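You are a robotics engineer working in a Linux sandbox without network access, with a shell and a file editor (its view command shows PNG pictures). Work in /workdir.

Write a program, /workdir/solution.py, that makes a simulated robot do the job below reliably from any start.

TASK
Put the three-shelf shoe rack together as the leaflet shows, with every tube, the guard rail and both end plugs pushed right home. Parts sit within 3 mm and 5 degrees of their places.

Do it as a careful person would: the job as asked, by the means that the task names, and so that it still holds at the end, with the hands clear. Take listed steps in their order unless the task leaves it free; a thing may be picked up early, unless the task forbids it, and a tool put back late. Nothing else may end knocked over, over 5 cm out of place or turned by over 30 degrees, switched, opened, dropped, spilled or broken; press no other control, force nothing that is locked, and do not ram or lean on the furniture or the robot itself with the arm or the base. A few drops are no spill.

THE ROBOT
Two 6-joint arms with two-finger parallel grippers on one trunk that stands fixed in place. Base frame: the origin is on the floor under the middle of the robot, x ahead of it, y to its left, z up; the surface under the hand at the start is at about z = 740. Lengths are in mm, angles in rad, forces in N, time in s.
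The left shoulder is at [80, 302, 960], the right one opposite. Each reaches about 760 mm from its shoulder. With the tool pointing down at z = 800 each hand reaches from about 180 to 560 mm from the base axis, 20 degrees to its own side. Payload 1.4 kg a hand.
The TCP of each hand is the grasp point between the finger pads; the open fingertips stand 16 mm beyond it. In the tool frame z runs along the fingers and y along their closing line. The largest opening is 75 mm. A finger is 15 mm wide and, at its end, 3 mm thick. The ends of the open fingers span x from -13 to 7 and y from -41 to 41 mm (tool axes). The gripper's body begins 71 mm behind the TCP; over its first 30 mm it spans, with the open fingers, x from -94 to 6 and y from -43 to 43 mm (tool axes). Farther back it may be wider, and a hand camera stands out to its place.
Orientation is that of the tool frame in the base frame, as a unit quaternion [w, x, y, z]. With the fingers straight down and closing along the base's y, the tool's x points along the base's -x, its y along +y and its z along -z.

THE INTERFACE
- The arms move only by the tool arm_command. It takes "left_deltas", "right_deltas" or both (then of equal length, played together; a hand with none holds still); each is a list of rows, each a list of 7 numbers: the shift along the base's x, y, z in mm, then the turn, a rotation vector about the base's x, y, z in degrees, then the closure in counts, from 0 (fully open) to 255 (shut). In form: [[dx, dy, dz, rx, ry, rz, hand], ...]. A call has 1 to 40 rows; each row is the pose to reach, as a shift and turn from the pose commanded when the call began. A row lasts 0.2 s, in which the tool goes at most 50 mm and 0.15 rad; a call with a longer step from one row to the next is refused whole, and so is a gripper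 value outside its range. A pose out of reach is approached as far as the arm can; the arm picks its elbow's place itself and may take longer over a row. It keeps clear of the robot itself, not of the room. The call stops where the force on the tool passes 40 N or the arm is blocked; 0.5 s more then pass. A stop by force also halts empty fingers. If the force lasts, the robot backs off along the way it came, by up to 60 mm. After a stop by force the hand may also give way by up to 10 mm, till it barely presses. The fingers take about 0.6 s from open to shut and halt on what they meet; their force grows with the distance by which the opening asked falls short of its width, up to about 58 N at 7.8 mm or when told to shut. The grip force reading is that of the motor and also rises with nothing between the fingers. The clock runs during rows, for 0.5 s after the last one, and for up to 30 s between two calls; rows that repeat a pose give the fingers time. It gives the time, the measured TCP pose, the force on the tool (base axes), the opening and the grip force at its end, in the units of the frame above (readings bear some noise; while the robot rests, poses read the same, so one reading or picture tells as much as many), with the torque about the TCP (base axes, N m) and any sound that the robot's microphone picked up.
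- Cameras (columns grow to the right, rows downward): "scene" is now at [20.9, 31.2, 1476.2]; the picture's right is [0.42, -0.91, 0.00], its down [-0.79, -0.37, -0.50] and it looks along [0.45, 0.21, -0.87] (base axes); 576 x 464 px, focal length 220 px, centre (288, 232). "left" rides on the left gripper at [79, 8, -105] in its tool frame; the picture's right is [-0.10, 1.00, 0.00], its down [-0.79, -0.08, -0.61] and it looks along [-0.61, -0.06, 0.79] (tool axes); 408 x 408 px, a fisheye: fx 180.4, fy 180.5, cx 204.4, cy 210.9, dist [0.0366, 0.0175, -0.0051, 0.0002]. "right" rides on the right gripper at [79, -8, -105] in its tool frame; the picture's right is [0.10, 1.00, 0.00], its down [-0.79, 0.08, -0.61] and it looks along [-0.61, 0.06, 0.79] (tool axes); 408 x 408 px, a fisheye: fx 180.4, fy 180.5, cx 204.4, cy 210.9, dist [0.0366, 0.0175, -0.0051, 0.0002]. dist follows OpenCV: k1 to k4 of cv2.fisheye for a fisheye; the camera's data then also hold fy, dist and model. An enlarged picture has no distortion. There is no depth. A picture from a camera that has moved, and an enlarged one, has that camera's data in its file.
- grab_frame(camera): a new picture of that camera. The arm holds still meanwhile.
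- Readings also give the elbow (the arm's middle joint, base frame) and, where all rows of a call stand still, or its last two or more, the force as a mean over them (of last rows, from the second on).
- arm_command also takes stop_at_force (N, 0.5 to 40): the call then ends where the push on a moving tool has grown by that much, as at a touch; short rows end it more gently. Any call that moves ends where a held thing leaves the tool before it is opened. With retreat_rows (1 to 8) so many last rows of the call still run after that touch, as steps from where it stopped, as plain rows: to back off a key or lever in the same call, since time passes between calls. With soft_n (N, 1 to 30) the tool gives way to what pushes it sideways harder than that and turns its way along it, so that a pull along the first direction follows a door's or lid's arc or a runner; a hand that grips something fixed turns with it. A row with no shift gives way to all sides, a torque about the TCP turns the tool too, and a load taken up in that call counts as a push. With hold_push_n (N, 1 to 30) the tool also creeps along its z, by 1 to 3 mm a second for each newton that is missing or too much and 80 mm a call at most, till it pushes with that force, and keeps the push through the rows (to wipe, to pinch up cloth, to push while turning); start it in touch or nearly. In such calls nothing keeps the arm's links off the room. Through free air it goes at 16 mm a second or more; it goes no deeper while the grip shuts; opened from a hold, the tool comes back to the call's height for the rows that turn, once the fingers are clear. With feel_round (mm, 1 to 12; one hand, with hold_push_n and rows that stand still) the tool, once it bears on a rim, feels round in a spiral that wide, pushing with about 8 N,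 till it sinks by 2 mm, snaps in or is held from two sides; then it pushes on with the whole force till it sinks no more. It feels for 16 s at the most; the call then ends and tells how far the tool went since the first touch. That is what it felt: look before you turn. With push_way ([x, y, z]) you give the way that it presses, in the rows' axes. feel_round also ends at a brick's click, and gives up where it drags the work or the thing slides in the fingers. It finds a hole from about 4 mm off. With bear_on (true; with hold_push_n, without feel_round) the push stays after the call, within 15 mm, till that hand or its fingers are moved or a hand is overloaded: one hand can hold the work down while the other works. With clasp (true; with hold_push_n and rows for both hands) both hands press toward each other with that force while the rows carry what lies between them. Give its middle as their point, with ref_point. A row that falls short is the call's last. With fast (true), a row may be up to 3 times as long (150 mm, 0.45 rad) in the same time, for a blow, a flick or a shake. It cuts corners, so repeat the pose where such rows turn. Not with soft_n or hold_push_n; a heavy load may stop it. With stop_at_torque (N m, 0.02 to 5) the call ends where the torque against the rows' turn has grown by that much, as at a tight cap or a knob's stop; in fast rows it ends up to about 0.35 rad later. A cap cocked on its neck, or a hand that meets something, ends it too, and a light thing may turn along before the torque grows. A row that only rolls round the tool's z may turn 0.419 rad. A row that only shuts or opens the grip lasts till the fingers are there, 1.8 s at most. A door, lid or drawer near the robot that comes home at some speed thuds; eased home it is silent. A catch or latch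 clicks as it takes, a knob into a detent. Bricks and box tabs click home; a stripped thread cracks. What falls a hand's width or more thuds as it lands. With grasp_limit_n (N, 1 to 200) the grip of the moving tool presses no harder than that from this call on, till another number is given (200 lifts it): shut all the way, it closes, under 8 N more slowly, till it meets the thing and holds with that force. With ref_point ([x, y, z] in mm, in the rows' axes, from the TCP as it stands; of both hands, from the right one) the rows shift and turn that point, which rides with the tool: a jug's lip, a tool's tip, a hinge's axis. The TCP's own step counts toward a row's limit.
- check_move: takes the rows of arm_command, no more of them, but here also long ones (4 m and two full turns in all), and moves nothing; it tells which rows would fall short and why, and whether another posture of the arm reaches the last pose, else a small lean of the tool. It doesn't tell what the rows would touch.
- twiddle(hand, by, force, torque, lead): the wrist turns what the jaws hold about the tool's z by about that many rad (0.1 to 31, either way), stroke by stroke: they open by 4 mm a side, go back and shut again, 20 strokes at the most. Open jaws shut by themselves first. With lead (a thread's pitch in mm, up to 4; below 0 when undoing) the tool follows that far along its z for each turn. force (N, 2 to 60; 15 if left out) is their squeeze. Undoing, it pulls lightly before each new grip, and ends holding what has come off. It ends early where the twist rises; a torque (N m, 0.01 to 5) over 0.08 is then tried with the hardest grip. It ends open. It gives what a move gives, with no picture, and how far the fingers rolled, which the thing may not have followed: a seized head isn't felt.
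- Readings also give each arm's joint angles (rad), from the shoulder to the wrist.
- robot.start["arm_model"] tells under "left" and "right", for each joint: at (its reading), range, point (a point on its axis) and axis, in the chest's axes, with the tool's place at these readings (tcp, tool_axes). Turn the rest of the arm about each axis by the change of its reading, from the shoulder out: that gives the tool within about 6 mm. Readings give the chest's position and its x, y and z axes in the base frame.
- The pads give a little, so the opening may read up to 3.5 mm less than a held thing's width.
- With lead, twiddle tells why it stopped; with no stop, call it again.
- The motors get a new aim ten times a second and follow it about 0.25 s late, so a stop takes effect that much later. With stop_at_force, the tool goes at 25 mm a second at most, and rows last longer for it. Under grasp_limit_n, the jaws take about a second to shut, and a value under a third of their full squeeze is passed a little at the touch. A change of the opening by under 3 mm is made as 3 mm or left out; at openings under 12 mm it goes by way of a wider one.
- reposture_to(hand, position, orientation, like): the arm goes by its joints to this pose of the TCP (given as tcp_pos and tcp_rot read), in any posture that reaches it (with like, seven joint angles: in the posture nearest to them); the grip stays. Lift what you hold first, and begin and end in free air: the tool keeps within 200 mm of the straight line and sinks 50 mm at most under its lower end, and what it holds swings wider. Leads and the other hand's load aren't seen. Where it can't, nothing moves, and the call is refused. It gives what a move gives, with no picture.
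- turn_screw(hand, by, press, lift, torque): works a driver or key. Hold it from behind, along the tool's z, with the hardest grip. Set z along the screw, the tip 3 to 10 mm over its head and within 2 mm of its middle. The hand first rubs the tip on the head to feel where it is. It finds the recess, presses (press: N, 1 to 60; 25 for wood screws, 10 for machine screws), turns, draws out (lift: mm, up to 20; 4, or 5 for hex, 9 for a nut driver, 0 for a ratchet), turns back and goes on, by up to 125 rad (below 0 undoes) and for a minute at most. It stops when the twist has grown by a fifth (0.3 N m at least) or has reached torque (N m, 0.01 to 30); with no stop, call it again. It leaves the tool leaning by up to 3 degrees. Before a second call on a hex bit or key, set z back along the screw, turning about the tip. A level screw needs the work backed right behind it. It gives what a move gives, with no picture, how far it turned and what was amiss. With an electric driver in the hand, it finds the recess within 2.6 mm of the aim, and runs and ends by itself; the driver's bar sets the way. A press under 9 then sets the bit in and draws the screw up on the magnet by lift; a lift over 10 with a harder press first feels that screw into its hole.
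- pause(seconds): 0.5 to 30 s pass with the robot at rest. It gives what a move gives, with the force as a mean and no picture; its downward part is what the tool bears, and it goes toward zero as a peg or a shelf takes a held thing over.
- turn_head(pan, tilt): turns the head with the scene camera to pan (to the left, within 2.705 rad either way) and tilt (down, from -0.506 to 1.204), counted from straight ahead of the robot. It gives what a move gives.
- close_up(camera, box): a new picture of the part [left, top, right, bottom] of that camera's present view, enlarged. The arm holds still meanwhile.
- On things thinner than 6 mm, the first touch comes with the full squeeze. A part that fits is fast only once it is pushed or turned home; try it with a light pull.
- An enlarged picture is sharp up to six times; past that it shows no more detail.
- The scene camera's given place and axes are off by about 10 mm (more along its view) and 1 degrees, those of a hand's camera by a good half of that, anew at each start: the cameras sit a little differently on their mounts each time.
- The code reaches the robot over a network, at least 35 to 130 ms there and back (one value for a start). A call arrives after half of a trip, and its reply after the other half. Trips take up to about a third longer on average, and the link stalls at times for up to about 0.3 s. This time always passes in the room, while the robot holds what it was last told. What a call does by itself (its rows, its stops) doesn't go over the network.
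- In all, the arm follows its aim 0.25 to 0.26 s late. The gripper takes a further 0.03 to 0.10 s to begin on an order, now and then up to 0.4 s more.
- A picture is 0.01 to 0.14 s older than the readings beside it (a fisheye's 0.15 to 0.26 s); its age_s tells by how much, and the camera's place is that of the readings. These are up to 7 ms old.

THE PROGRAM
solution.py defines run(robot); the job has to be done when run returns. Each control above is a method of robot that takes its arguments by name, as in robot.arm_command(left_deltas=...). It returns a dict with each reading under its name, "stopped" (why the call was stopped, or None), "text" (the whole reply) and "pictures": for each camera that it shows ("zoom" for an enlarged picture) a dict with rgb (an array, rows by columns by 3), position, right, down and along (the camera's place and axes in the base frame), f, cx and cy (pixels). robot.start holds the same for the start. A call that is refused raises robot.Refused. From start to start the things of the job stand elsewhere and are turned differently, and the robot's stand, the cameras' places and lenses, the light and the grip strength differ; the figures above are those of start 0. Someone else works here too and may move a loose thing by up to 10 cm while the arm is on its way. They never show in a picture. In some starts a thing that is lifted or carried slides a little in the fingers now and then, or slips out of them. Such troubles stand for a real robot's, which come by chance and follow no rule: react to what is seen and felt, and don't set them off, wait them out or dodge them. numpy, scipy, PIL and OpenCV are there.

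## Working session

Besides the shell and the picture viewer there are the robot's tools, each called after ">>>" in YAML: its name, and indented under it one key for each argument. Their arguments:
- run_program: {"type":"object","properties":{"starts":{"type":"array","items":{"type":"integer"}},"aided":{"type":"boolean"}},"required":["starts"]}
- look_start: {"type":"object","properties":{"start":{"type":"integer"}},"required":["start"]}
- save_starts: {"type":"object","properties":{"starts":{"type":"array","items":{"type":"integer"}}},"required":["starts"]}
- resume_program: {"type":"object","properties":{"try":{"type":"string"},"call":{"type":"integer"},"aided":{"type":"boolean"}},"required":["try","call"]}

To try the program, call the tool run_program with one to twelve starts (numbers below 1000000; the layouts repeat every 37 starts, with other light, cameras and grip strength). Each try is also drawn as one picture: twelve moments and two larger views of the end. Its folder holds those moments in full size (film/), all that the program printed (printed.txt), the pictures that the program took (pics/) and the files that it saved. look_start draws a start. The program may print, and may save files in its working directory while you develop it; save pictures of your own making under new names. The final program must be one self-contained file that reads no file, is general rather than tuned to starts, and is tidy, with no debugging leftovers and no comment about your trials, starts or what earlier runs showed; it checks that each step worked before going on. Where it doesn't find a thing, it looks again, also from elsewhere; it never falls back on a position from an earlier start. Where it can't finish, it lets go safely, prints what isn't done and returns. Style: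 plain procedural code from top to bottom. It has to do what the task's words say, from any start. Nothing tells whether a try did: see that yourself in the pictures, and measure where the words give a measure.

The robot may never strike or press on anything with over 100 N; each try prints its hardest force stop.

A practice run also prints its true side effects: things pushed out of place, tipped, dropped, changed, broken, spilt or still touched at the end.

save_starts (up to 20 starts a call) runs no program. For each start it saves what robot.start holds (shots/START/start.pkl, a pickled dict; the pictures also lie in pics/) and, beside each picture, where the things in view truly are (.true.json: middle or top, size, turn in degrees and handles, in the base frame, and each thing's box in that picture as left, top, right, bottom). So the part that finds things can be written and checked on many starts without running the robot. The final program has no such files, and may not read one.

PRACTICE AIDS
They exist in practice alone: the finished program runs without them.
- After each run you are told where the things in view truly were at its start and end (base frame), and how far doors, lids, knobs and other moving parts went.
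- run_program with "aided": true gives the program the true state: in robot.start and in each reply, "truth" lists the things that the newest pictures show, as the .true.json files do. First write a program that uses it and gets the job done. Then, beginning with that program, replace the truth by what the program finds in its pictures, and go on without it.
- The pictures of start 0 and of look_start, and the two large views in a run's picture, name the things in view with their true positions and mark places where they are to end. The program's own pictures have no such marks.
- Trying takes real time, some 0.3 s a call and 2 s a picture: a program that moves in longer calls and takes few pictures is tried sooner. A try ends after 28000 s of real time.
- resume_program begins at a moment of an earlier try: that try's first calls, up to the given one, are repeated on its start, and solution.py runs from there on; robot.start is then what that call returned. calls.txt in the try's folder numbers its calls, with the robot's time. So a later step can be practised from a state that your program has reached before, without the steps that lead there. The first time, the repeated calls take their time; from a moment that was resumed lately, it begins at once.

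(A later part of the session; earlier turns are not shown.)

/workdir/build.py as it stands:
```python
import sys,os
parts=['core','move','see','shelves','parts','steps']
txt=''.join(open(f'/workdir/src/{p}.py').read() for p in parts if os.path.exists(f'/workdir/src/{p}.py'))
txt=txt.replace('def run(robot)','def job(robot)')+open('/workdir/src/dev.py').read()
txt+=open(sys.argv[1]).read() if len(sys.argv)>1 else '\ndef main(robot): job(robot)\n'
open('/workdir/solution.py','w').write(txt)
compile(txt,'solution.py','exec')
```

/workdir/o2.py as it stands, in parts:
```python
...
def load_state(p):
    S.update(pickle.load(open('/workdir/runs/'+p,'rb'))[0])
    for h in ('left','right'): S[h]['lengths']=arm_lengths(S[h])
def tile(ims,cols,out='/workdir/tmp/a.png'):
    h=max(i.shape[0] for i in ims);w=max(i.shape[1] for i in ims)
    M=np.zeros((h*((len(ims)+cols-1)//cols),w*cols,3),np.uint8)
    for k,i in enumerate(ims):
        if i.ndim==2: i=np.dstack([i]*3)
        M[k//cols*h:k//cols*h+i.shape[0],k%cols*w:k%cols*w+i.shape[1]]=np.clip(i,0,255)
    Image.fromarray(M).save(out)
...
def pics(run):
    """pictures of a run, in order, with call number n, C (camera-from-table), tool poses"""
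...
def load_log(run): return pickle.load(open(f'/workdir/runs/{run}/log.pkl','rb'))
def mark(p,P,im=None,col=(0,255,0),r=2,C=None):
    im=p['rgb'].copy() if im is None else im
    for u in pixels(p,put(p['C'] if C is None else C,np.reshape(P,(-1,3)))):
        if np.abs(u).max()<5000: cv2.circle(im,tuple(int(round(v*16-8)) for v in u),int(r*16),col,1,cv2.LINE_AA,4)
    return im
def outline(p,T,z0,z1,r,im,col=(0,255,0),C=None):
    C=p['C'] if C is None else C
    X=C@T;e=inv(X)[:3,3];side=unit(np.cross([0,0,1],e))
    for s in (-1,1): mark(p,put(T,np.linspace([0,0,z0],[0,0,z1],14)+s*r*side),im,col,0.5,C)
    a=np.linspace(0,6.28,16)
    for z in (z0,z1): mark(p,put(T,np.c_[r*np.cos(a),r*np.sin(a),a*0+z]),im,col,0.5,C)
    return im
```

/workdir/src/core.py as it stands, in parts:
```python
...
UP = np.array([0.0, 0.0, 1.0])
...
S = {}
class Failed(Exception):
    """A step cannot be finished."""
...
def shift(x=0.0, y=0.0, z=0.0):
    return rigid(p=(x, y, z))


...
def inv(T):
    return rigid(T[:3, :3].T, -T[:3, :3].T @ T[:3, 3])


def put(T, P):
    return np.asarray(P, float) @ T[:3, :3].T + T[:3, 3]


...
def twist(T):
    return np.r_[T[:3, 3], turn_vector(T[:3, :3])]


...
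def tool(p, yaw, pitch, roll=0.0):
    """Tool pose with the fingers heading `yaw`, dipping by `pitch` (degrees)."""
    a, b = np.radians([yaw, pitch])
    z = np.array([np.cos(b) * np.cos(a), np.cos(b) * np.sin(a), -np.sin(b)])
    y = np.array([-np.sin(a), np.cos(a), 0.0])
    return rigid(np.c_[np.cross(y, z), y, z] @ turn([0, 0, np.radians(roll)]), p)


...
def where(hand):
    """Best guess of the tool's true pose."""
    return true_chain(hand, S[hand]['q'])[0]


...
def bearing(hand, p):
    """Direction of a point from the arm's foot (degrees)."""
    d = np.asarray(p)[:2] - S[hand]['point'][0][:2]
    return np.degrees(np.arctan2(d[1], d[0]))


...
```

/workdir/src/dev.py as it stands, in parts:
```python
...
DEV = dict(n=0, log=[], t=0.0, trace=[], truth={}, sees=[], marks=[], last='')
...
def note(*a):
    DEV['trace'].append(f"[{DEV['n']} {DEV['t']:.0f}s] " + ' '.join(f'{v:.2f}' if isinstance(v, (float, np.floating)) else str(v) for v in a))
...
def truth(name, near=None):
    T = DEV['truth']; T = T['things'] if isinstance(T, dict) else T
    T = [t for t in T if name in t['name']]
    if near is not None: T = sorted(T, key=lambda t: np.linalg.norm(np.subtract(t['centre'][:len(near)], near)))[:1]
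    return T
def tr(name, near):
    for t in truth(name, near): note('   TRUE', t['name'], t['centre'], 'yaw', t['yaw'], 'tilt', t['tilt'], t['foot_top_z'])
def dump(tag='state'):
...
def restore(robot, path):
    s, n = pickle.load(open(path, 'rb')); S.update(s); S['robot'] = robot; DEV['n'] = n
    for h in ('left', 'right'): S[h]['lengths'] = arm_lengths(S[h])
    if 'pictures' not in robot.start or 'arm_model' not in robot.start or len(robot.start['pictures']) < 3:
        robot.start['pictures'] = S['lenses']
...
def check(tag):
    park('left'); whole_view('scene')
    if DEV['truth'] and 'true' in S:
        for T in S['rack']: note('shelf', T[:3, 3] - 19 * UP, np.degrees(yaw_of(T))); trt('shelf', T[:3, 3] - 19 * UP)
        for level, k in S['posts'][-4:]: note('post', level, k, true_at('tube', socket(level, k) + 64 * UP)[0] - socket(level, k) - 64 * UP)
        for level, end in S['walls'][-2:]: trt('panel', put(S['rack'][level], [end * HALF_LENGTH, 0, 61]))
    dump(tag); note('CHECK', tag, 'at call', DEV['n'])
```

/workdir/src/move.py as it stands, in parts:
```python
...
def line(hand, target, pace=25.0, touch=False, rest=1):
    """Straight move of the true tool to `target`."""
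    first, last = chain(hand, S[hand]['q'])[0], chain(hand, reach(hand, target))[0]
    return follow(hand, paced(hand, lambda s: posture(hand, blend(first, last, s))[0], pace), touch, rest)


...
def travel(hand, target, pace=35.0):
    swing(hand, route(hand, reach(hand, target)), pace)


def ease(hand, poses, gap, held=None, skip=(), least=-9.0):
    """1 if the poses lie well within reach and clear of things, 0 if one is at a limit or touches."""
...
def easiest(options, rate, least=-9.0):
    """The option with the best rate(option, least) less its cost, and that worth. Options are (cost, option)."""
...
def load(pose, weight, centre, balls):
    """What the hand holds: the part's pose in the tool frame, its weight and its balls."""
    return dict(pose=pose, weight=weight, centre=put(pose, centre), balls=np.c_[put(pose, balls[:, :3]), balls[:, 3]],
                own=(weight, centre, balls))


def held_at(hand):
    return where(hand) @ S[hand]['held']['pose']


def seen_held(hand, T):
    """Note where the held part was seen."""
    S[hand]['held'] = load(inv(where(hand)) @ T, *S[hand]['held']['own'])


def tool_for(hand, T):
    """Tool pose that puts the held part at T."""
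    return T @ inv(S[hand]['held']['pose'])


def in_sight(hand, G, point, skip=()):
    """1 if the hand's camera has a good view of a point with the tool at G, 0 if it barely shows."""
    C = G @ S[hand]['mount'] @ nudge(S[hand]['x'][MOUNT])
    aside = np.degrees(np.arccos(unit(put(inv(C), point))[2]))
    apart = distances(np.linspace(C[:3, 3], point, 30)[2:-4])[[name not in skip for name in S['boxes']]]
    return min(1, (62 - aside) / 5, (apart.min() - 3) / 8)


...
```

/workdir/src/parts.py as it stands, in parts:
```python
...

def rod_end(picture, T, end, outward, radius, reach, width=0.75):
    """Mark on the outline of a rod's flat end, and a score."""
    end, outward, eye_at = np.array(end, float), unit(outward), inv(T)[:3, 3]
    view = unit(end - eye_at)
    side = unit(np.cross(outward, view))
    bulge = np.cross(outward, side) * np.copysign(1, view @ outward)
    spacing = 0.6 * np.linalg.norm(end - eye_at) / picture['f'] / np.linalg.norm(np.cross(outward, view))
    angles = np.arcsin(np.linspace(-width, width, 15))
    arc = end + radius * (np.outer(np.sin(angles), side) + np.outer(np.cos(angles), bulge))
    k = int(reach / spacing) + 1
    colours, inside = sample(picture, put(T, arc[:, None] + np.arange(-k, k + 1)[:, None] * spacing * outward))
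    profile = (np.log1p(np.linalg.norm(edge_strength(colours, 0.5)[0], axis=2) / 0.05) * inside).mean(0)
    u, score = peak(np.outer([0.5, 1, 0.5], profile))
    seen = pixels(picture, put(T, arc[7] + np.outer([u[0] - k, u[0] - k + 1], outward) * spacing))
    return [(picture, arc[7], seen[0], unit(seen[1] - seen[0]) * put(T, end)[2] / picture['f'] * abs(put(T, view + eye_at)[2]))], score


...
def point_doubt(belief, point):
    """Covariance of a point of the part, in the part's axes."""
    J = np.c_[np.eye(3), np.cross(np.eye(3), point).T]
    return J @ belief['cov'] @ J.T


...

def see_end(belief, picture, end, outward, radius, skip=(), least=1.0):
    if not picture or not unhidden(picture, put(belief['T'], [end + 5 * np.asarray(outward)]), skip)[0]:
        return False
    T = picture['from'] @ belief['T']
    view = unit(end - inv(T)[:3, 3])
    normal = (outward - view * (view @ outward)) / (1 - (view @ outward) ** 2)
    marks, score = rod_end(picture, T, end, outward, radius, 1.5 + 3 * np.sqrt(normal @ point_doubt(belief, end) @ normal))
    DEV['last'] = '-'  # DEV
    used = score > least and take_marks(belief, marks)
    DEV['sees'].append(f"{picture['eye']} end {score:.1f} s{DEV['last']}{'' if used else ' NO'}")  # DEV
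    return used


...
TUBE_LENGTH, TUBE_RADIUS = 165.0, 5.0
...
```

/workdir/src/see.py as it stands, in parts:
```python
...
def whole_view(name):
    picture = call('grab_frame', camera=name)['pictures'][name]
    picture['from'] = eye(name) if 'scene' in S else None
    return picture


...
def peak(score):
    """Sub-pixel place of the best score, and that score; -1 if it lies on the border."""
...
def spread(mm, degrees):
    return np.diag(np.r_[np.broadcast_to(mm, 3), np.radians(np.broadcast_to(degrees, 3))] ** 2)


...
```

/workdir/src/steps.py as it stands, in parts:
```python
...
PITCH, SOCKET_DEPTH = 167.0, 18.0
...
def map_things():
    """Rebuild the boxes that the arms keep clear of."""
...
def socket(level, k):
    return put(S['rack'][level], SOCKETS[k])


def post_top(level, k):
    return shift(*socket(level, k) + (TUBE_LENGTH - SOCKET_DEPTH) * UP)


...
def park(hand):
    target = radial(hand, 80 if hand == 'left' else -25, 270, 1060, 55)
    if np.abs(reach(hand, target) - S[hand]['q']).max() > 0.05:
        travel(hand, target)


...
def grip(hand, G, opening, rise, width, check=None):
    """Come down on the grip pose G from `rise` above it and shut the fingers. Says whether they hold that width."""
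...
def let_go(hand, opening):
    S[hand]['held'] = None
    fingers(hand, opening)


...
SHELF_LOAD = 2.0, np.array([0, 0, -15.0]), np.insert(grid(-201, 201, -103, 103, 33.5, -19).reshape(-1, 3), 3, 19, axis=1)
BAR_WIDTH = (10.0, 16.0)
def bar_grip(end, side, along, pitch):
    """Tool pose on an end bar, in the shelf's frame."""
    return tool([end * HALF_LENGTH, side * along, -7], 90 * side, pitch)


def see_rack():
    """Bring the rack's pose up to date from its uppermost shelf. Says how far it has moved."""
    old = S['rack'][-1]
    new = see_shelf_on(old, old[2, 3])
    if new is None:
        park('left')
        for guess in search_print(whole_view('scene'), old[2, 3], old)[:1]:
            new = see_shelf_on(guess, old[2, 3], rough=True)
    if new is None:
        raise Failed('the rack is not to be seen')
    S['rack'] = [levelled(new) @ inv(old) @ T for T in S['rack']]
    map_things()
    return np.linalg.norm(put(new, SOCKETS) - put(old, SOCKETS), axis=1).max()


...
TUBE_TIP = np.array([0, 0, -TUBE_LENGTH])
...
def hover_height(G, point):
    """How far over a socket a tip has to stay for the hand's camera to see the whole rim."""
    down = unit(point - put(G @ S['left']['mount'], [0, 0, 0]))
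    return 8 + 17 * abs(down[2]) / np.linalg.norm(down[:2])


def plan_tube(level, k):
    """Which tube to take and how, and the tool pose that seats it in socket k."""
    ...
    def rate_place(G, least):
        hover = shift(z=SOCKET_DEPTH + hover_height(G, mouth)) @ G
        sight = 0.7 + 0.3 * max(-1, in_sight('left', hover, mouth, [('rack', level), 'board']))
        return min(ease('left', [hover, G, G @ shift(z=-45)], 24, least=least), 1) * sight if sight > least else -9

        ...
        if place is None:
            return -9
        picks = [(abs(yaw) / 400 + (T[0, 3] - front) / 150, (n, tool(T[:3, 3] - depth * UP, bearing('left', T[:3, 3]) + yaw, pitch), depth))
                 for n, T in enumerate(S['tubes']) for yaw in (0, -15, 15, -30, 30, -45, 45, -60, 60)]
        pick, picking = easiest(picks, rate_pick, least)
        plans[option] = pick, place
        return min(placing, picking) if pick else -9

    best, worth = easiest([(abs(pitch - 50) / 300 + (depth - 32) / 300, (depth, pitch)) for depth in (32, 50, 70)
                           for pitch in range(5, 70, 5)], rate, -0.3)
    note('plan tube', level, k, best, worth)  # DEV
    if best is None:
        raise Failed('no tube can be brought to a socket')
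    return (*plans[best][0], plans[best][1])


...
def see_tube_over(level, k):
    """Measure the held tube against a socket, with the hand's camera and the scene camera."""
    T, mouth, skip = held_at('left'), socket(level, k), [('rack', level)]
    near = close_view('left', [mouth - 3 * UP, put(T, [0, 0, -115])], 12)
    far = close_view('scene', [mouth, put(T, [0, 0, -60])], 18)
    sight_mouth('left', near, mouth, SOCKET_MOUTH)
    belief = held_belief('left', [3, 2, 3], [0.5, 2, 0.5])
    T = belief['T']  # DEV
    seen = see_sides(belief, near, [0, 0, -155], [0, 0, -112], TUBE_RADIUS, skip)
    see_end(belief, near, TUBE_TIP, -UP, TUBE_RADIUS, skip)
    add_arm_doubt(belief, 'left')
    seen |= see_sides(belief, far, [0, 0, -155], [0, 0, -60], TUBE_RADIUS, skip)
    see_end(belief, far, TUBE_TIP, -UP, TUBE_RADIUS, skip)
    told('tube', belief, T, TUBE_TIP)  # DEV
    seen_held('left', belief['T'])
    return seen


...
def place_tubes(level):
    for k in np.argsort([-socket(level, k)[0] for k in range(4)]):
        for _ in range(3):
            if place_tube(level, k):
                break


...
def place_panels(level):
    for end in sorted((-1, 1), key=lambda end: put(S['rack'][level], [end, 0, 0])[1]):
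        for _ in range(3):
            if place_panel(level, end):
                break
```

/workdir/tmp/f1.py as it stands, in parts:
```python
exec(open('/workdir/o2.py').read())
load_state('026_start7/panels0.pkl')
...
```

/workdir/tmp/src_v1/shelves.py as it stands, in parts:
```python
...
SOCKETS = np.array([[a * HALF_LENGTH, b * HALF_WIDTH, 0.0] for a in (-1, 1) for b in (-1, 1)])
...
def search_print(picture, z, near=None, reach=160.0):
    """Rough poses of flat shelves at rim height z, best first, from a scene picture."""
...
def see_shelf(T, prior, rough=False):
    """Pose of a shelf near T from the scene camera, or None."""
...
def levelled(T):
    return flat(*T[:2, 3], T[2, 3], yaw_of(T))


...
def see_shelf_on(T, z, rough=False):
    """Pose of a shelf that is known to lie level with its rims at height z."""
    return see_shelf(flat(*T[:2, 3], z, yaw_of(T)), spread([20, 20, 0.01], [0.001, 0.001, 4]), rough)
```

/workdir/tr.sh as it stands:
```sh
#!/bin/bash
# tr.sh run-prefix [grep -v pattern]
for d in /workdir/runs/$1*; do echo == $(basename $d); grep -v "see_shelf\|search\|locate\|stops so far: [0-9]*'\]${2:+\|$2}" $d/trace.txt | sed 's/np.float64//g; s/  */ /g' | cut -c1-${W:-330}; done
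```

```bash
cd /workdir; cat >> src/steps.py <<'E'


# ---------------------------------------------------------------- the upper shelves

def see_loose_shelf(n):
    """Bring a loose shelf's pose up to date. Says how far it has moved."""
    old = S['loose'][n]
    new = find_shelf_near(old)
    S['loose'][n] = new
    map_things()
    return np.linalg.norm(put(new, SOCKETS) - put(old, SOCKETS), axis=1).max()


def see_held_shelf(hand, rough=False):
    T = see_shelf(held_at(hand), spread(12, 3), rough)
    if T is None and not rough:
        return see_held_shelf(hand, True)
    if T is not None:
        note('held shelf', twist(inv(held_at(hand)) @ T) * [1, 1, 1, 57.3, 57.3, 57.3])  # DEV
        seen_held(hand, T)
    return T is not None


def shelf_seat(level):
    return shift(z=PITCH) @ S['rack'][level - 1]


def corner_misses(T, target):
    return put(T, SOCKETS) - put(target, SOCKETS)


def lift_shelf(hand, n, G):
    """Take a loose shelf by an end bar and lift it off the table."""
    T = S['loose'][n]
    if not grip(hand, T @ G, 28, 40, BAR_WIDTH, lambda: see_loose_shelf(n) < 3):
        return False
    S[hand]['held'] = load(inv(where(hand)) @ T, *SHELF_LOAD)
    del S['loose'][n]
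    map_things()
    line(hand, tool_for(hand, shift(z=3) @ T), 2)
    line(hand, tool_for(hand, shift(z=60) @ T), 12)
    return see_held_shelf(hand, True)


def lower_shelf(level):
    """Set the held shelf on the four tubes below it. Says whether every corner went down."""
    seat = shelf_seat(level)
    above = shift(z=SOCKET_DEPTH + 6) @ seat
    for _ in range(3):
        for _ in range(5):
            see_held_shelf('left')
            misses = corner_misses(held_at('left'), above)
            note('shelf misses', misses.T.ravel())  # DEV
            if np.abs(misses[:, :2]).max() < 1.5 and np.abs(misses[:, 2]).max() < 3:
                break
            line('left', tool_for('left', above), min(8, 0.5 + np.abs(misses).max() / 3))
        line('left', tool_for('left', shift(z=8) @ seat), 2.5, touch=True)
        see_held_shelf('left'); note('shelf half', corner_misses(held_at('left'), seat).T.ravel())  # DEV
        S['left']['held']['weight'] = 0
        line('left', tool_for('left', shift(z=-6) @ seat), 2.5, touch=True)
        see_held_shelf('left')
        misses = corner_misses(held_at('left'), seat)
        note('shelf down', misses.T.ravel())  # DEV
        if misses[:, 2].max() < 10:
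            return True
        line('left', tool_for('left', shift(z=15) @ above), 4)
    return False


def place_shelf(level):
    park('left')
    see_rack()
    n = 0
    see_loose_shelf(n)
    T, seat = S['loose'][n], shelf_seat(level)
    hover = shift(z=SOCKET_DEPTH + 30) @ seat
    grips = [(abs(along + 30) / 400 + abs(pitch - 40) / 300, bar_grip(end, side, along, pitch)) for end in (-1, 1) for side in (-1, 1)
             for along in range(-60, 40, 10) for pitch in range(20, 66, 5) if side * seat[0, 1] > 0]
    G, worth = easiest(grips, lambda G, least: ease('left', [T @ G, hover @ G, seat @ G, shift(z=60) @ T @ G], 28,
                                                    skip=[('loose', n), 'table'], least=least))
    note('shelf grip', twist(G), np.degrees(np.arcsin(-G[2, 2])), worth)  # DEV
    if not lift_shelf('left', n, G):
        return False
    travel('left', tool_for('left', hover), 22)
    if not lower_shelf(level):
        raise Failed('a shelf does not go onto its tubes')
    let_go('left', 28)
    S['rack'].append(seat)
    map_things()
    line('left', shift(z=35) @ where('left') @ shift(z=-20), 12)
    T = see_shelf(seat, spread(10, 2))
    note('shelf sits', corner_misses(T, seat).T.ravel())  # DEV
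    return True
E
python3 - <<'E'
s=open('/workdir/src/steps.py').read()
old=s[s.index("def see_rack():"):s.index("    S['rack'] = [levelled(new)")]
new='''def find_shelf_near(old):
    """Pose of a level shelf that was last seen at `old`."""
    new = see_shelf_on(old, old[2, 3])
    if new is None:
        park('left')
        for guess in search_print(whole_view('scene'), old[2, 3], old)[:1]:
            new = see_shelf_on(guess, old[2, 3], rough=True)
    if new is None:
        raise Failed('a shelf is not to be seen')
    return levelled(new)


def see_rack():
    """Bring the rack's pose up to date from its uppermost shelf. Says how far it has moved."""
    old = S['rack'][-1]
    new = find_shelf_near(old)
'''
s=s.replace(old,new).replace("[levelled(new) @ inv(old)","[new @ inv(old)")
open('/workdir/src/steps.py','w').write(s)
E
cat > e15.py <<'E'
def main(robot):
    restore(robot, '/workdir/runs/026_start7/panels0.pkl')
    place_shelf(1); check('shelf1')
E
python3 build.py e15.py; tail -3 runs/026_start7/calls.txt; head -3 runs/026_start7/calls.txt
```

```text
226 355.8 s arm_command
227 359.9 s arm_command
228 360.0 s grab_frame
1 4.0 s arm_command
2 8.1 s arm_command
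3 9.3 s turn_head
```

>>> resume_program:
  try: "026_start7"
  call: 228
  aided: true

```text
start 7: the program ran to its end; ended at 416 s after 32 calls; force stops 0; side effects: none; picture: runs/027_start7/film.png
truly, at the start (base frame, mm): printed rack shelf middle [645.0, 340.0, 759.0], turned -90.0 degrees; printed rack shelf middle [550.0, 750.0, 759.0], turned 0.0 degrees; printed rack shelf middle [550.0, -70.0, 759.0], turned 0.0 degrees; upright rack tube middle [409.0, 294.0, 833.0], turned -90.0 degrees; upright rack tube middle [409.0, 243.0, 833.0], turned -90.0 degrees; upright rack tube middle [409.0, 191.0, 833.0], turned -90.0 degrees; upright rack tube middle [409.0, 138.0, 833.0], turned -90.0 degrees; upright rack tube middle [465.0, 294.0, 833.0], turned -90.0 degrees; upright rack tube middle [465.0, 242.0, 833.0], turned -90.0 degrees; upright rack tube middle [465.0, 191.0, 833.0], turned -90.0 degrees; upright rack tube middle [465.0, 138.0, 833.0], turned -90.0 degrees; stiff rack panel middle [359.0, 465.0, 812.0], turned -90.0 degrees; stiff rack panel middle [396.0, 465.0, 812.0], turned -90.0 degrees; stiff rack panel middle [433.0, 465.0, 812.0], turned -90.0 degrees; stiff rack panel middle [470.0, 465.0, 812.0], turned -90.0 degrees; rack end plug middle [359.0, 260.0, 766.0], turned -90.0 degrees
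truly, at the end (base frame, mm): printed rack shelf middle [628.0, 303.0, 759.0], turned -90.0 degrees; printed rack shelf middle [628.0, 303.0, 926.0], turned -90.0 degrees; printed rack shelf middle [550.0, -70.0, 759.0], turned 0.0 degrees; upright rack tube middle [514.0, 91.0, 842.0], turned -97.0 degrees; upright rack tube middle [513.0, 514.0, 842.0], turned 14.0 degrees; upright rack tube middle [465.0, 294.0, 833.0], turned -90.0 degrees; upright rack tube middle [465.0, 242.0, 833.0], turned -90.0 degrees; upright rack tube middle [465.0, 191.0, 833.0], turned -90.0 degrees; upright rack tube middle [465.0, 138.0, 833.0], turned -90.0 degrees; stiff rack panel middle [629.0, 91.0, 839.0], turned -180.0 degrees; stiff rack panel middle [627.0, 515.0, 839.0], turned -180.0 degrees; stiff rack panel middle [433.0, 465.0, 812.0], turned -90.0 degrees; stiff rack panel middle [470.0, 465.0, 812.0], turned -90.0 degrees; bent guard rail middle [321.0, 340.0, 792.0], turned -90.0 degrees; small red t-shirt middle [521.0, -315.0, 776.0], its own corners (two of the hem, then the upper outer ends) [[525.0, -394.0, 745.0], [517.0, -322.0, 745.0], [619.0, -266.0, 745.0], [444.0, -370.0, 745.0]], the middle of its top edge [544.0, -231.0, 749.0], 20% lying open; washing basket middle [530.0, -318.0, 785.0], turned 0.0 degrees
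```

```bash
cd /workdir; ./tr.sh 027
```

```text
== 027_start7
[230 0s] shelf grip [-211.4 -20. -7. -1.82 1.82 0.66] 50.00 0.31
[242 380s] held shelf [ 1.01 1.77 -3.33 -0.09 0.15 -0.04]
[244 393s] missed by left [-3.3 -5.46 -0.43] [0.9 0.28 0.02]
[245 393s] held shelf [-1.29 -1.93 2.71 0.19 0.2 0.27]
[245 393s] shelf misses [-6.33 -6.33 -4.61 -4.62 -4.61 -3.67 -4.52 -3.58 27.06 26.64 18.55 18.13]
[247 396s] held shelf [ 0.74 0.36 -0.33 -0.01 -0.13 -0.02]
[247 396s] shelf misses [ 1.39 1.39 -0.56 -0.57 -0.82 -1.88 -0.81 -1.87 -3.08 -4.13 -0.91 -1.96]
[249 398s] held shelf [-0.72 0.46 -0.45 -0.01 0.12 0.1 ]
[249 398s] shelf misses [ 0.9 0.9 2.15 2.14 -0.16 0.5 -0.15 0.51 2.38 4.17 0.35 2.14]
[251 400s] held shelf [ 0.58 -0.15 0.96 0.01 -0.06 -0.05]
[251 400s] shelf misses [ 0.13 0.13 -1.14 -1.14 -0.15 -0.84 -0.14 -0.83 -0.33 -1.65 1.11 -0.21]
[253 404s] held shelf [-0.32 -0.01 -0.69 -0.1 0.05 0.03]
[253 404s] shelf half [-0.63 -0.63 0.49 0.48 0.82 1.43 0.83 1.43 8.15 6.83 7.63 6.31]
[255 407s] held shelf [-0.14 0.38 2.69 -0.33 -0.44 0.08]
[255 407s] shelf down [-1.98 -1.98 -1.36 -1.36 0.03 0.36 0.03 0.36 0.05 -0.35 0.66 0.26]
[258 411s] shelf sits [-0.22 -0.22 -0.85 -0.85 -0.02 -0.36 -0.02 -0.36 0.3 -0.42 0.54 -0.17]
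[260 416s] shelf [631.59 292.78 759. ] -89.97
[260 416s] TRUE printed rack shelf [631.47 292.36 759. ] yaw -90.18 tilt 0 [740.0, 778.0]
[260 416s] shelf [631.59 292.78 926. ] -89.97
[260 416s] TRUE printed rack shelf [631.47 292.36 926. ] yaw -90.18 tilt 0 [907.0, 945.0]
[260 416s] post 0 3 [-0.96 -0.43 -0. ]
[260 416s] post 0 1 [-228.47 -0.52 -0. ]
[260 416s] post 0 2 [-0.77 -0.62 -0. ]
[260 416s] post 0 0 [-0.27 -0.42 -0. ]
[260 416s] TRUE stiff rack panel [631.82 80.36 839. ] yaw -180.18 tilt 0 [778.0, 900.0]
[260 416s] TRUE stiff rack panel [631.13 504.36 839. ] yaw -180.18 tilt 0 [778.0, 900.0]
[260 416s] CHECK shelf1 at call 260
```

```bash
cd /workdir; cat > e16.py <<'E'
def main(robot):
    restore(robot, '/workdir/runs/027_start7/shelf1.pkl')
    place_tubes(1); check('tubes1')
    place_panels(1); check('panels1')
E
python3 build.py e16.py
```

```text
(no output)
```

>>> resume_program:
  try: "027_start7"
  call: 260
  aided: true

```text
start 7: the program ran to its end; ended at 556 s after 90 calls; force stops 0; side effects: rack tube is still touched; picture: runs/028_start7/film.png
truly, at the start (base frame, mm): printed rack shelf middle [645.0, 340.0, 759.0], turned -90.0 degrees; printed rack shelf middle [550.0, 750.0, 759.0], turned 0.0 degrees; printed rack shelf middle [550.0, -70.0, 759.0], turned 0.0 degrees; upright rack tube middle [409.0, 294.0, 833.0], turned -90.0 degrees; upright rack tube middle [409.0, 243.0, 833.0], turned -90.0 degrees; upright rack tube middle [409.0, 191.0, 833.0], turned -90.0 degrees; upright rack tube middle [409.0, 138.0, 833.0], turned -90.0 degrees; upright rack tube middle [465.0, 294.0, 833.0], turned -90.0 degrees; upright rack tube middle [465.0, 242.0, 833.0], turned -90.0 degrees; upright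 rack tube middle [465.0, 191.0, 833.0], turned -90.0 degrees; upright rack tube middle [465.0, 138.0, 833.0], turned -90.0 degrees; stiff rack panel middle [359.0, 465.0, 812.0], turned -90.0 degrees; stiff rack panel middle [396.0, 465.0, 812.0], turned -90.0 degrees; stiff rack panel middle [433.0, 465.0, 812.0], turned -90.0 degrees; stiff rack panel middle [470.0, 465.0, 812.0], turned -90.0 degrees; rack end plug middle [359.0, 260.0, 766.0], turned -90.0 degrees
truly, at the end (base frame, mm): printed rack shelf middle [630.0, 304.0, 759.0], turned -90.0 degrees; printed rack shelf middle [630.0, 303.0, 926.0], turned -90.0 degrees; printed rack shelf middle [550.0, -70.0, 759.0], turned 0.0 degrees; upright rack tube middle [516.0, 515.0, 842.0], turned 14.0 degrees; upright rack tube middle [465.0, 294.0, 833.0], turned -90.0 degrees; upright rack tube middle [465.0, 242.0, 833.0], turned -90.0 degrees; upright rack tube middle [748.0, 514.0, 1097.0], turned -114.0 degrees; upright rack tube middle [744.0, 92.0, 1009.0], turned -158.0 degrees; stiff rack panel middle [631.0, 92.0, 839.0], turned -180.0 degrees; stiff rack panel middle [629.0, 515.0, 839.0], turned -180.0 degrees; stiff rack panel middle [433.0, 465.0, 812.0], turned -90.0 degrees; stiff rack panel middle [470.0, 465.0, 812.0], turned -90.0 degrees; bent guard rail middle [321.0, 340.0, 792.0], turned -90.0 degrees; small red t-shirt middle [521.0, -315.0, 776.0], its own corners (two of the hem, then the upper outer ends) [[525.0, -394.0, 745.0], [517.0, -322.0, 745.0], [619.0, -266.0, 745.0], [444.0, -370.0, 745.0]], the middle of its top edge [544.0, -231.0, 749.0], 20% lying open; washing basket middle [530.0, -318.0, 785.0], turned 0.0 degrees
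Traceback (most recent call last):
  File "solution.py", line 1791, in run
    try: main(robot)
         ~~~~^^^^^^^
  File "solution.py", line 1824, in main
    place_tubes(1); check('tubes1')
    ~~~~~~~~~~~^^^
  File "solution.py", line 1513, in place_tubes
    if place_tube(level, k):
       ~~~~~~~~~~^^^^^^^^^^
  File "solution.py", line 1501, in place_tube
    raise Failed('a tube does not go into its socket')
<run_path>.Failed: a tube does not go into its socket
```

```bash
cd /workdir; ./tr.sh 028
```

```text
== 028_start7
[260 0s] plan tube 1 3 (50, 10) 0.26
[263 424s] there left sides 2.1 s2|left end 3.9 s0 turn [ 1.07 0.47 -0. ] moved [-0.65 1.52 -1.37] sd [1.5 1.1 0.5]
[274 443s] tube sight 0.77 [-1.54 -3.58 0. ]|left sides 1.7 s19|left end 4.0 s4|scene sides 1.9 s3|scene end 3.5 s1 turn [-0.95 1.58 0.06] moved [-4.87 4.91 -1.55] sd [0.4 0.8 0.6]
[277 449s] insert [-0.5 -0.39 -1.7 ] [ 0.77 0.01 -12.68]
[278 451s] deeper [ 5. -1.54 -17.34]
[281 456s] plan tube 1 1 (32, 5) 0.19
[284 463s] there left sides 2.0 s14|left end 2.9 s0 turn [ 0.59 -0.03 -0. ] moved [ 0.74 1.74 -0.61] sd [1.8 0.8 0.8]
[292 476s] tube sight -1.00 [-7. -7. 0.]|left sides 2.0 s0|left end -1.0 s- NO|scene sides 1.7 s5|scene end 2.6 s11 turn [-1.18 1.7 -0.13] moved [ -5.71 -1.82 -11.31] sd [1.3 1.8 1.3]
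[296 484s] insert [-0.48 0.56 -0.35] [ 0.06 1.08 -12.29]
[297 486s] deeper [ 1.5 1.01 -26.44]
[301 488s] tube sight -1.00 [-7. -7. 0.]|left sides 2.0 s0|left end -1.0 s- NO|scene sides 1.7 s5|scene end 2.5 s6 turn [-0.26 0.06 -0.05] moved [-1.02 0.53 -8.59] sd [1.3 1.8 1.4]
[307 497s] insert [ 0.47 -0.76 2.18] [ 0.34 -0.96 -12.13]
[308 499s] deeper [ 0.09 -0.88 -27.39]
[312 501s] tube sight -1.00 [-7. -7. 0.]|left sides 1.9 s0|left end -1.0 s- NO|scene sides 1.7 s13|scene end 2.5 s8 turn [-0.34 0.15 -0.05] moved [-0.89 -0.18 -9.6 ] sd [1.3 1.9 1.4]
[317 510s] insert [ 0.47 -0.34 -1.58] [ 1.66 1.08 -10. ]
[318 512s] deeper [ 0.32 0.02 -26.26]
[322 514s] tube sight -1.00 [-7. -7. 0.]|left sides 1.9 s1|left end -1.0 s- NO|scene sides 1.6 s11|scene end 2.4 s10 turn [-0.36 0.28 -0.01] moved [ -0.97 0.23 -10.92] sd [1.3 2. 1.5]
[328 524s] insert [ 0.67 -0.4 2.35] [ -0.28 -0.16 -11.91]
[329 526s] deeper [ 0.51 0.38 -24.24]
[333 528s] tube sight -1.00 [-7. -7. 0.]|left sides 0.0 s- NO|left end -1.0 s- NO|scene sides 1.3 s5|scene end 2.6 s11 turn [-1.38 1.02 -0.07] moved [-6.59 -4.58 -9.87] sd [2. 3. 2.2]
[335 532s] missed by left [ 1.91 0.29 -7.92] [-0.38 0.98 -0.03]
[339 539s] insert [-0.95 -1.17 -3.04] [ -0.1 0.67 -17.37]
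[340 541s] deeper [ -1.23 0.81 -27.11]
[343 543s] tube sight 0.00 [0. 0. 0.]|scene sides 1.1 s2|scene end 2.3 s6 turn [-0.99 0.41 -0.02] moved [-5.2 -3.19 -7.88] sd [2. 3.1 2.2]
[348 552s] insert [ 0.12 -0.17 1.55] [ -0.03 0.24 -14.47]
[349 554s] deeper [ 0.13 0.93 -24.4 ]
[350 556s] Traceback (most recent call last):
 File "solution.py", line 1791, in run
 try: main(robot)
 ~~~~^^^^^^^
 File "solution.py", line 1824, in main
 place_tubes(1); check('tubes1')
 ~~~~~~~~~~~^^^
 File "solution.py", line 1513, in place_tubes
 if place_tube(level, k):
 ~~~~~~~~~~^^^^^^^^^^
 File "solution.py", line 1501, in place_tube
 raise Failed('a tube does not go into its socket')
<run_path>.Failed: a tube does not go into its socket
```

```bash
cd /workdir; cat > tmp/v1.py <<'E'
exec(open('/workdir/o2.py').read())
load_state('028_start7/end.pkl')
P=pics('028_start7'); log={e['n']:e for e in load_log('028_start7')}
print([(p['n'],p['eye']) for p in P])
ims=[]
for p in P:
    if p['n'] in (273,274,284,291,292,300,301,311,312):
        im=p['rgb'].copy()
        for k in range(4): mark(p,socket(1,k),im,(255,0,255),3)
        for m in (p['n'],p['n']+1):
            for tag,T,T0 in log[m].get('told',[]):
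                outline(p,T,0,-165,5,im); outline(p,T0,0,-165,5,im,(255,0,0))
        s=400/max(im.shape[:2]); im=cv2.resize(im,None,fx=s,fy=s,interpolation=cv2.INTER_AREA)
        cv2.putText(im,str(p['n']),(5,20),0,0.6,(255,255,0),2); ims.append(im)
        if p['truth']:
            DEV['truth']=p['truth']; print(p['n'],[ (np.round(put(S['true'],t['centre'])),t['tilt'],t['foot_top_z']) for t in truth('tube') if t['centre'][2]>950])
tile(ims,3)
E
python3 tmp/v1.py
```

```text
[(263, 'left'), (272, 'scene'), (273, 'left'), (274, 'scene'), (284, 'left'), (290, 'scene'), (291, 'left'), (292, 'scene'), (299, 'scene'), (300, 'left'), (301, 'scene'), (310, 'scene'), (311, 'left'), (312, 'scene'), (320, 'scene'), (321, 'left'), (322, 'scene'), (331, 'scene'), (332, 'left'), (333, 'scene'), (342, 'scene'), (343, 'scene')]
273 [(array([ 742.,   85., 1040.]), 2, [957.0, 1122.0])]
274 [(array([ 742.,   85., 1040.]), 2, [957.0, 1122.0])]
284 [(array([ 748.,   81., 1009.]), 0, [927.0, 1092.0])]
291 [(array([ 741.,  502., 1044.]), 2, [961.0, 1126.0]), (array([ 748.,   81., 1009.]), 0, [927.0, 1092.0])]
292 [(array([ 741.,  502., 1044.]), 2, [961.0, 1126.0]), (array([ 748.,   81., 1009.]), 0, [927.0, 1092.0])]
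300 [(array([ 746.,  505., 1055.]), 1, [973.0, 1138.0]), (array([ 747.,   81., 1009.]), 0, [927.0, 1092.0])]
301 [(array([ 746.,  505., 1055.]), 1, [973.0, 1138.0]), (array([ 747.,   81., 1009.]), 0, [927.0, 1092.0])]
311 [(array([ 746.,  505., 1064.]), 1, [982.0, 1147.0]), (array([ 747.,   81., 1009.]), 0, [927.0, 1092.0])]
312 [(array([ 746.,  505., 1064.]), 1, [982.0, 1147.0]), (array([ 747.,   81., 1009.]), 0, [927.0, 1092.0])]
```

View /workdir/tmp/a.png

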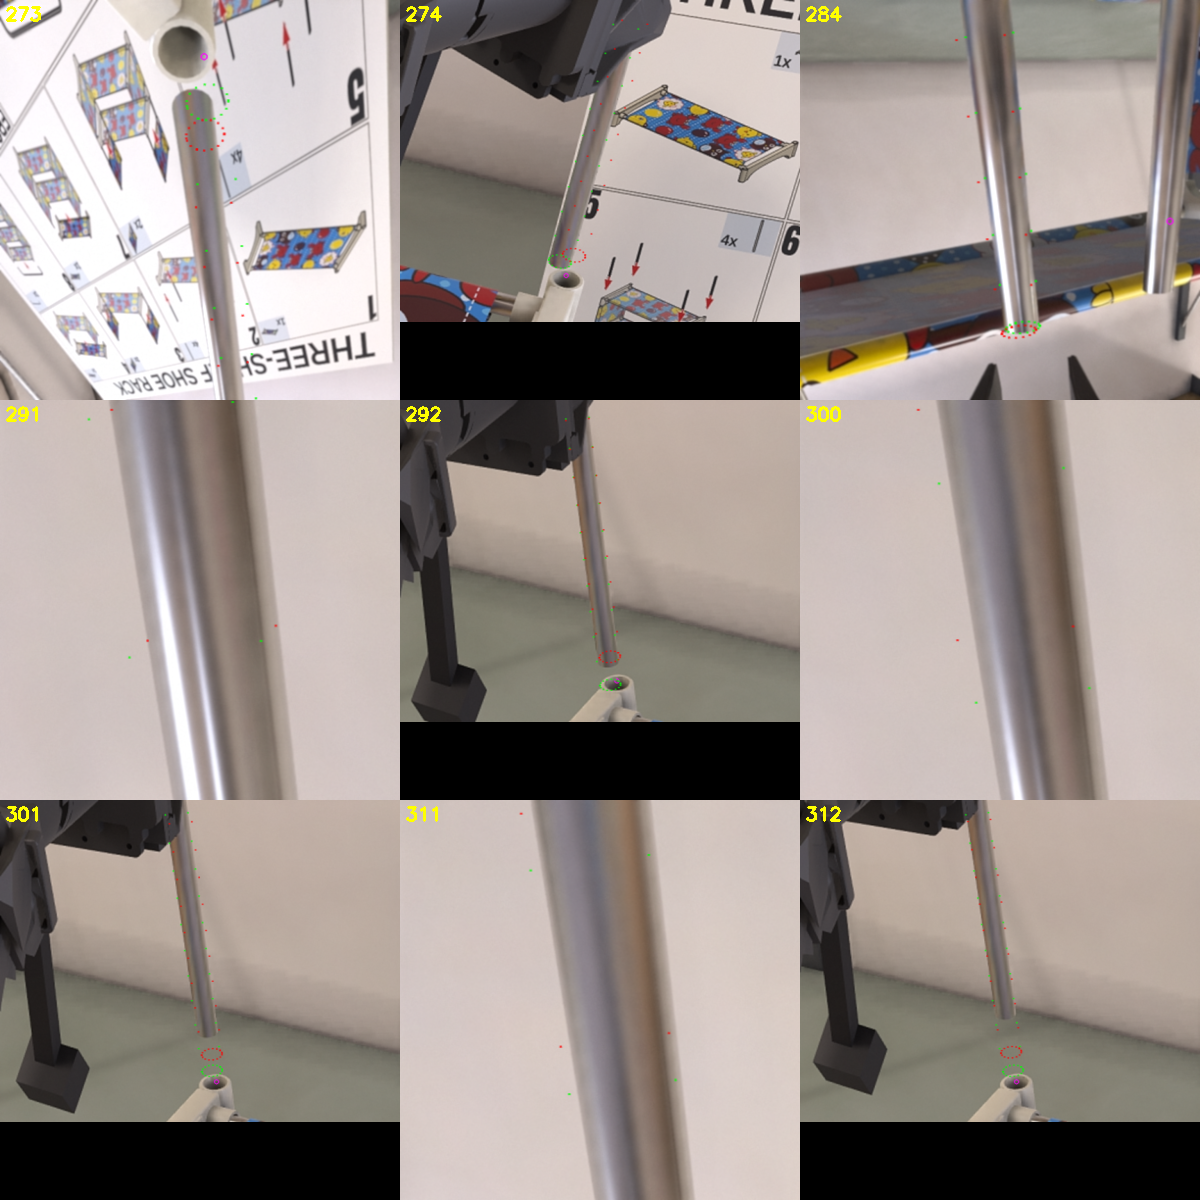

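```bash
cd /workdir; cat > tmp/f2.py <<'E'
exec(open('/workdir/o2.py').read())
load_state('027_start7/shelf1.pkl')
level=1
for k in (1,3):
  mouth, top = socket(level, k), post_top(level, k)[:3, 3]; out=bearing('left',mouth)
  print(k, mouth)
  for depth in (32,50,60,70,80,90,100):
    row=[]
    for pitch in range(5,40,5):
        G=tool(top-depth*UP,out,pitch); hover=shift(z=SOCKET_DEPTH + hover_height(G, mouth)) @ G
        pl=ease('left', [hover, G, G @ shift(z=-45)], 24); near=S['nearest'][0]
        si=in_sight('left', hover, mouth, [('rack', level), 'board'])
        pk=max((ease('left', [P, shift(z=depth + 24) @ P], 24, skip=[('tube', n)]),str(S['nearest'][0])[:7]) for n,T in enumerate(S['tubes']) for yaw in (0,-15,15,-30,30,-45,45,-60,60) for P in [tool(T[:3, 3] - depth * UP, bearing('left', T[:3, 3]) + yaw, pitch)])
        row.append(f'{pitch}: {pl:5.2f} {si:5.2f} {pk[0]:5.2f}')
    print(depth,' | '.join(row))
E
python3 tmp/f2.py
```

```text
1 [745.59 504.23 945.  ]
32 5:  1.00 -1.37  0.93 | 10:  0.82 -0.83  0.92 | 15: -0.56 -0.28  0.90 | 20: -2.13  0.25  0.90 | 25: -3.87  0.79  0.90 | 30: -5.76  1.00  1.00 | 35: -7.79  1.00  1.00
50 5:  0.23  0.10  0.34 | 10:  0.82  0.49  0.61 | 15:  0.21  0.90  0.90 | 20: -1.30  1.00  0.90 | 25: -2.97  1.00  0.90 | 30: -4.80  1.00  0.90 | 35: -6.78  1.00  1.00
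60 5: -0.33  1.00  0.13 | 10:  0.26  1.00  0.19 | 15:  0.61  1.00  0.57 | 20: -0.86  1.00  0.90 | 25: -2.50  1.00  0.90 | 30: -4.30  1.00  0.90 | 35: -6.25  1.00  0.90
70 5: -0.88  1.00  0.12 | 10: -0.29  1.00 -0.06 | 15:  0.33  1.00  0.23 | 20: -0.45  1.00  0.59 | 25: -2.06  1.00  0.90 | 30: -3.82  1.00  0.90 | 35: -5.74  1.00  0.90
80 5: -1.44  1.00  0.12 | 10: -0.85  1.00 -0.09 | 15: -0.23  1.00 -0.05 | 20: -0.06  1.00  0.35 | 25: -1.63  1.00  0.64 | 30: -3.36  1.00  0.90 | 35: -5.25  1.00  0.71
90 5: -1.99  1.00 -0.37 | 10: -1.40  1.00 -0.09 | 15: -0.78  1.00 -0.09 | 20: -0.15  1.00  0.06 | 25: -1.23  1.00  0.31 | 30: -2.93  1.00  0.73 | 35: -4.78  1.00  0.42
100 5: -1.78  1.00 -0.93 | 10: -1.96  1.00 -0.34 | 15: -1.34  1.00 -0.09 | 20: -0.70  1.00 -0.00 | 25: -0.84  1.00  0.15 | 30: -2.51  1.00  0.30 | 35: -4.33  1.00  0.26
3 [745.78  81.43 945.  ]
32 5:  1.00 -1.37  0.93 | 10:  0.81 -0.83  0.92 | 15: -0.58 -0.28  0.90 | 20: -2.15  0.25  0.90 | 25: -3.89  0.79  0.90 | 30: -5.78  1.00  1.00 | 35: -7.81  1.00  1.00
50 5:  0.22  0.10  0.34 | 10:  0.81  0.49  0.61 | 15:  0.18  0.90  0.90 | 20: -1.32  1.00  0.90 | 25: -2.99  1.00  0.90 | 30: -4.83  1.00  0.90 | 35: -6.80  1.00  1.00
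60 5: -0.33  1.00  0.13 | 10:  0.26  1.00  0.19 | 15:  0.58  1.00  0.57 | 20: -0.89  1.00  0.90 | 25: -2.53  1.00  0.90 | 30: -4.33  1.00  0.90 | 35: -6.27  1.00  0.90
70 5: -0.89  1.00  0.12 | 10: -0.30  1.00 -0.06 | 15:  0.32  1.00  0.23 | 20: -0.48  1.00  0.59 | 25: -2.08  1.00  0.90 | 30: -3.85  1.00  0.90 | 35: -5.76  1.00  0.90
80 5: -1.44  1.00  0.12 | 10: -0.85  1.00 -0.09 | 15: -0.24  1.00 -0.05 | 20: -0.09  1.00  0.35 | 25: -1.66  1.00  0.64 | 30: -3.39  1.00  0.90 | 35: -5.27  1.00  0.71
90 5: -2.00  1.00 -0.37 | 10: -1.41  1.00 -0.09 | 15: -0.79  1.00 -0.09 | 20: -0.16  1.00  0.06 | 25: -1.25  1.00  0.31 | 30: -2.95  1.00  0.73 | 35: -4.80  1.00  0.42
100 5: -1.78  1.00 -0.93 | 10: -1.96  1.00 -0.34 | 15: -1.35  1.00 -0.09 | 20: -0.71  1.00 -0.00 | 25: -0.87  1.00  0.15 | 30: -2.54  1.00  0.30 | 35: -4.36  1.00  0.26
```

```bash
cd /workdir; python3 - <<'E'
s=open('/workdir/src/parts.py').read()
s=s.replace('''def rod_end(picture, T, end, outward, radius, reach, width=0.75):
    """Mark on the outline of a rod's flat end, and a score."""''','''def rod_end(picture, T, end, outward, radius, reach, plain):
    """Mark on the outline of a rod's flat end, and a score. A plain rod ends at the first clear edge."""''')
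s=s.replace("np.linspace(-width, width, 15)","np.linspace(-0.75, 0.75, 15)")
s=s.replace('''    u, score = peak(np.outer([0.5, 1, 0.5], profile))
''','''    if plain:
        clear = (profile[:-1] > max(1.3, 0.6 * profile.max())) & (np.diff(profile) < 0)
        profile[clear.argmax() + 2:] *= 1 - clear.any()
    u, score = peak(np.outer([0.5, 1, 0.5], profile))
''')
s=s.replace("def see_end(belief, picture, end, outward, radius, skip=(), least=1.0):","def see_end(belief, picture, end, outward, radius, skip=(), plain=False):")
s=s.replace("point_doubt(belief, end) @ normal))\n    DEV['last'] = '-'  # DEV\n    used = score > least and","point_doubt(belief, end) @ normal), plain)\n    DEV['last'] = '-'  # DEV\n    used = score > 1.0 and")
open('/workdir/src/parts.py','w').write(s)
s=open('/workdir/src/steps.py').read()
s=s.replace("TUBE_TIP, -UP, TUBE_RADIUS, skip)","TUBE_TIP, -UP, TUBE_RADIUS, skip, plain=True)")
s=s.replace("sight = 0.7 + 0.3 * max(-1, in_sight","sight = 0.6 + 0.4 * max(-1.2, in_sight").replace("for depth in (32, 50, 70)","for depth in (32, 45, 53, 60, 70)")
open('/workdir/src/steps.py','w').write(s)
E
cat > tmp/v2.py <<'E'
exec(open('/workdir/o2.py').read())
load_state('028_start7/end.pkl')
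P=pics('028_start7'); log={e['n']:e for e in load_log('028_start7')}
for p in P:
    if p['n'] in (273,274,292,301):
        for m in (p['n'],p['n']+1):
            for tag,T,T0 in log[m].get('told',[]):
                DEV['truth']=p['truth']; tr_=[put(S['true'],t['centre']) for t in truth('tube') if t['centre'][2]>1020][0]
                for plain in (False,True):
                    mk,sc=rod_end(p,p['from']@T0,TUBE_TIP,-UP,5,20,plain); print(p['n'],plain,mk[0][2],sc)
                print('  est',put(T,[0,0,-82.5]),'prior',put(T0,[0,0,-82.5]),'true',tr_)
import time
load_state('027_start7/shelf1.pkl')
for k in (3,1,2,0):
    t=time.time(); n,G,depth,place=plan_tube(1,k); print(k,n,depth,DEV['trace'][-1],time.time()-t); del S['tubes'][n]; S['posts'].append((1,k)); map_things()
E
python3 tmp/v2.py
```

```text
273 False [195.99  27.46] 3.0211195945739746
273 True [203.63  90.57] 2.171300172805786
  est [ 744.09   85.54 1038.87] prior [ 746.79   82.15 1040.45] true [ 741.83   85.02 1040.  ]
274 False [238.4  414.29] 3.9961133003234863
274 True [238.4  414.29] 3.9961133003234863
  est [ 744.09   85.54 1038.87] prior [ 746.79   82.15 1040.45] true [ 741.83   85.02 1040.  ]
292 False [308.81 417.89] 3.231661796569824
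292 True [304.26 384.67] 2.2638237476348877
  est [ 741.09  502.79 1031.54] prior [ 743.88  504.04 1042.91] true [ 741.12  502.02 1044.  ]
301 False [312.06 416.92] 3.9312796592712402
301 True [309.55 398.35] 2.43798565864563
  est [ 745.81  504.97 1034.51] prior [ 746.6   504.13 1043.11] true [ 746.13  505.01 1055.  ]
3 3 45 [0 0s] plan tube 1 3 (45, 10) 0.40 0.7893171310424805
1 1 45 [0 0s] plan tube 1 1 (45, 10) 0.35 0.7437875270843506
2 1 32 [0 0s] plan tube 1 2 (32, 50) 0.99 0.01585984230041504
0 0 32 [0 0s] plan tube 1 0 (32, 45) 0.94 0.03630781173706055
```

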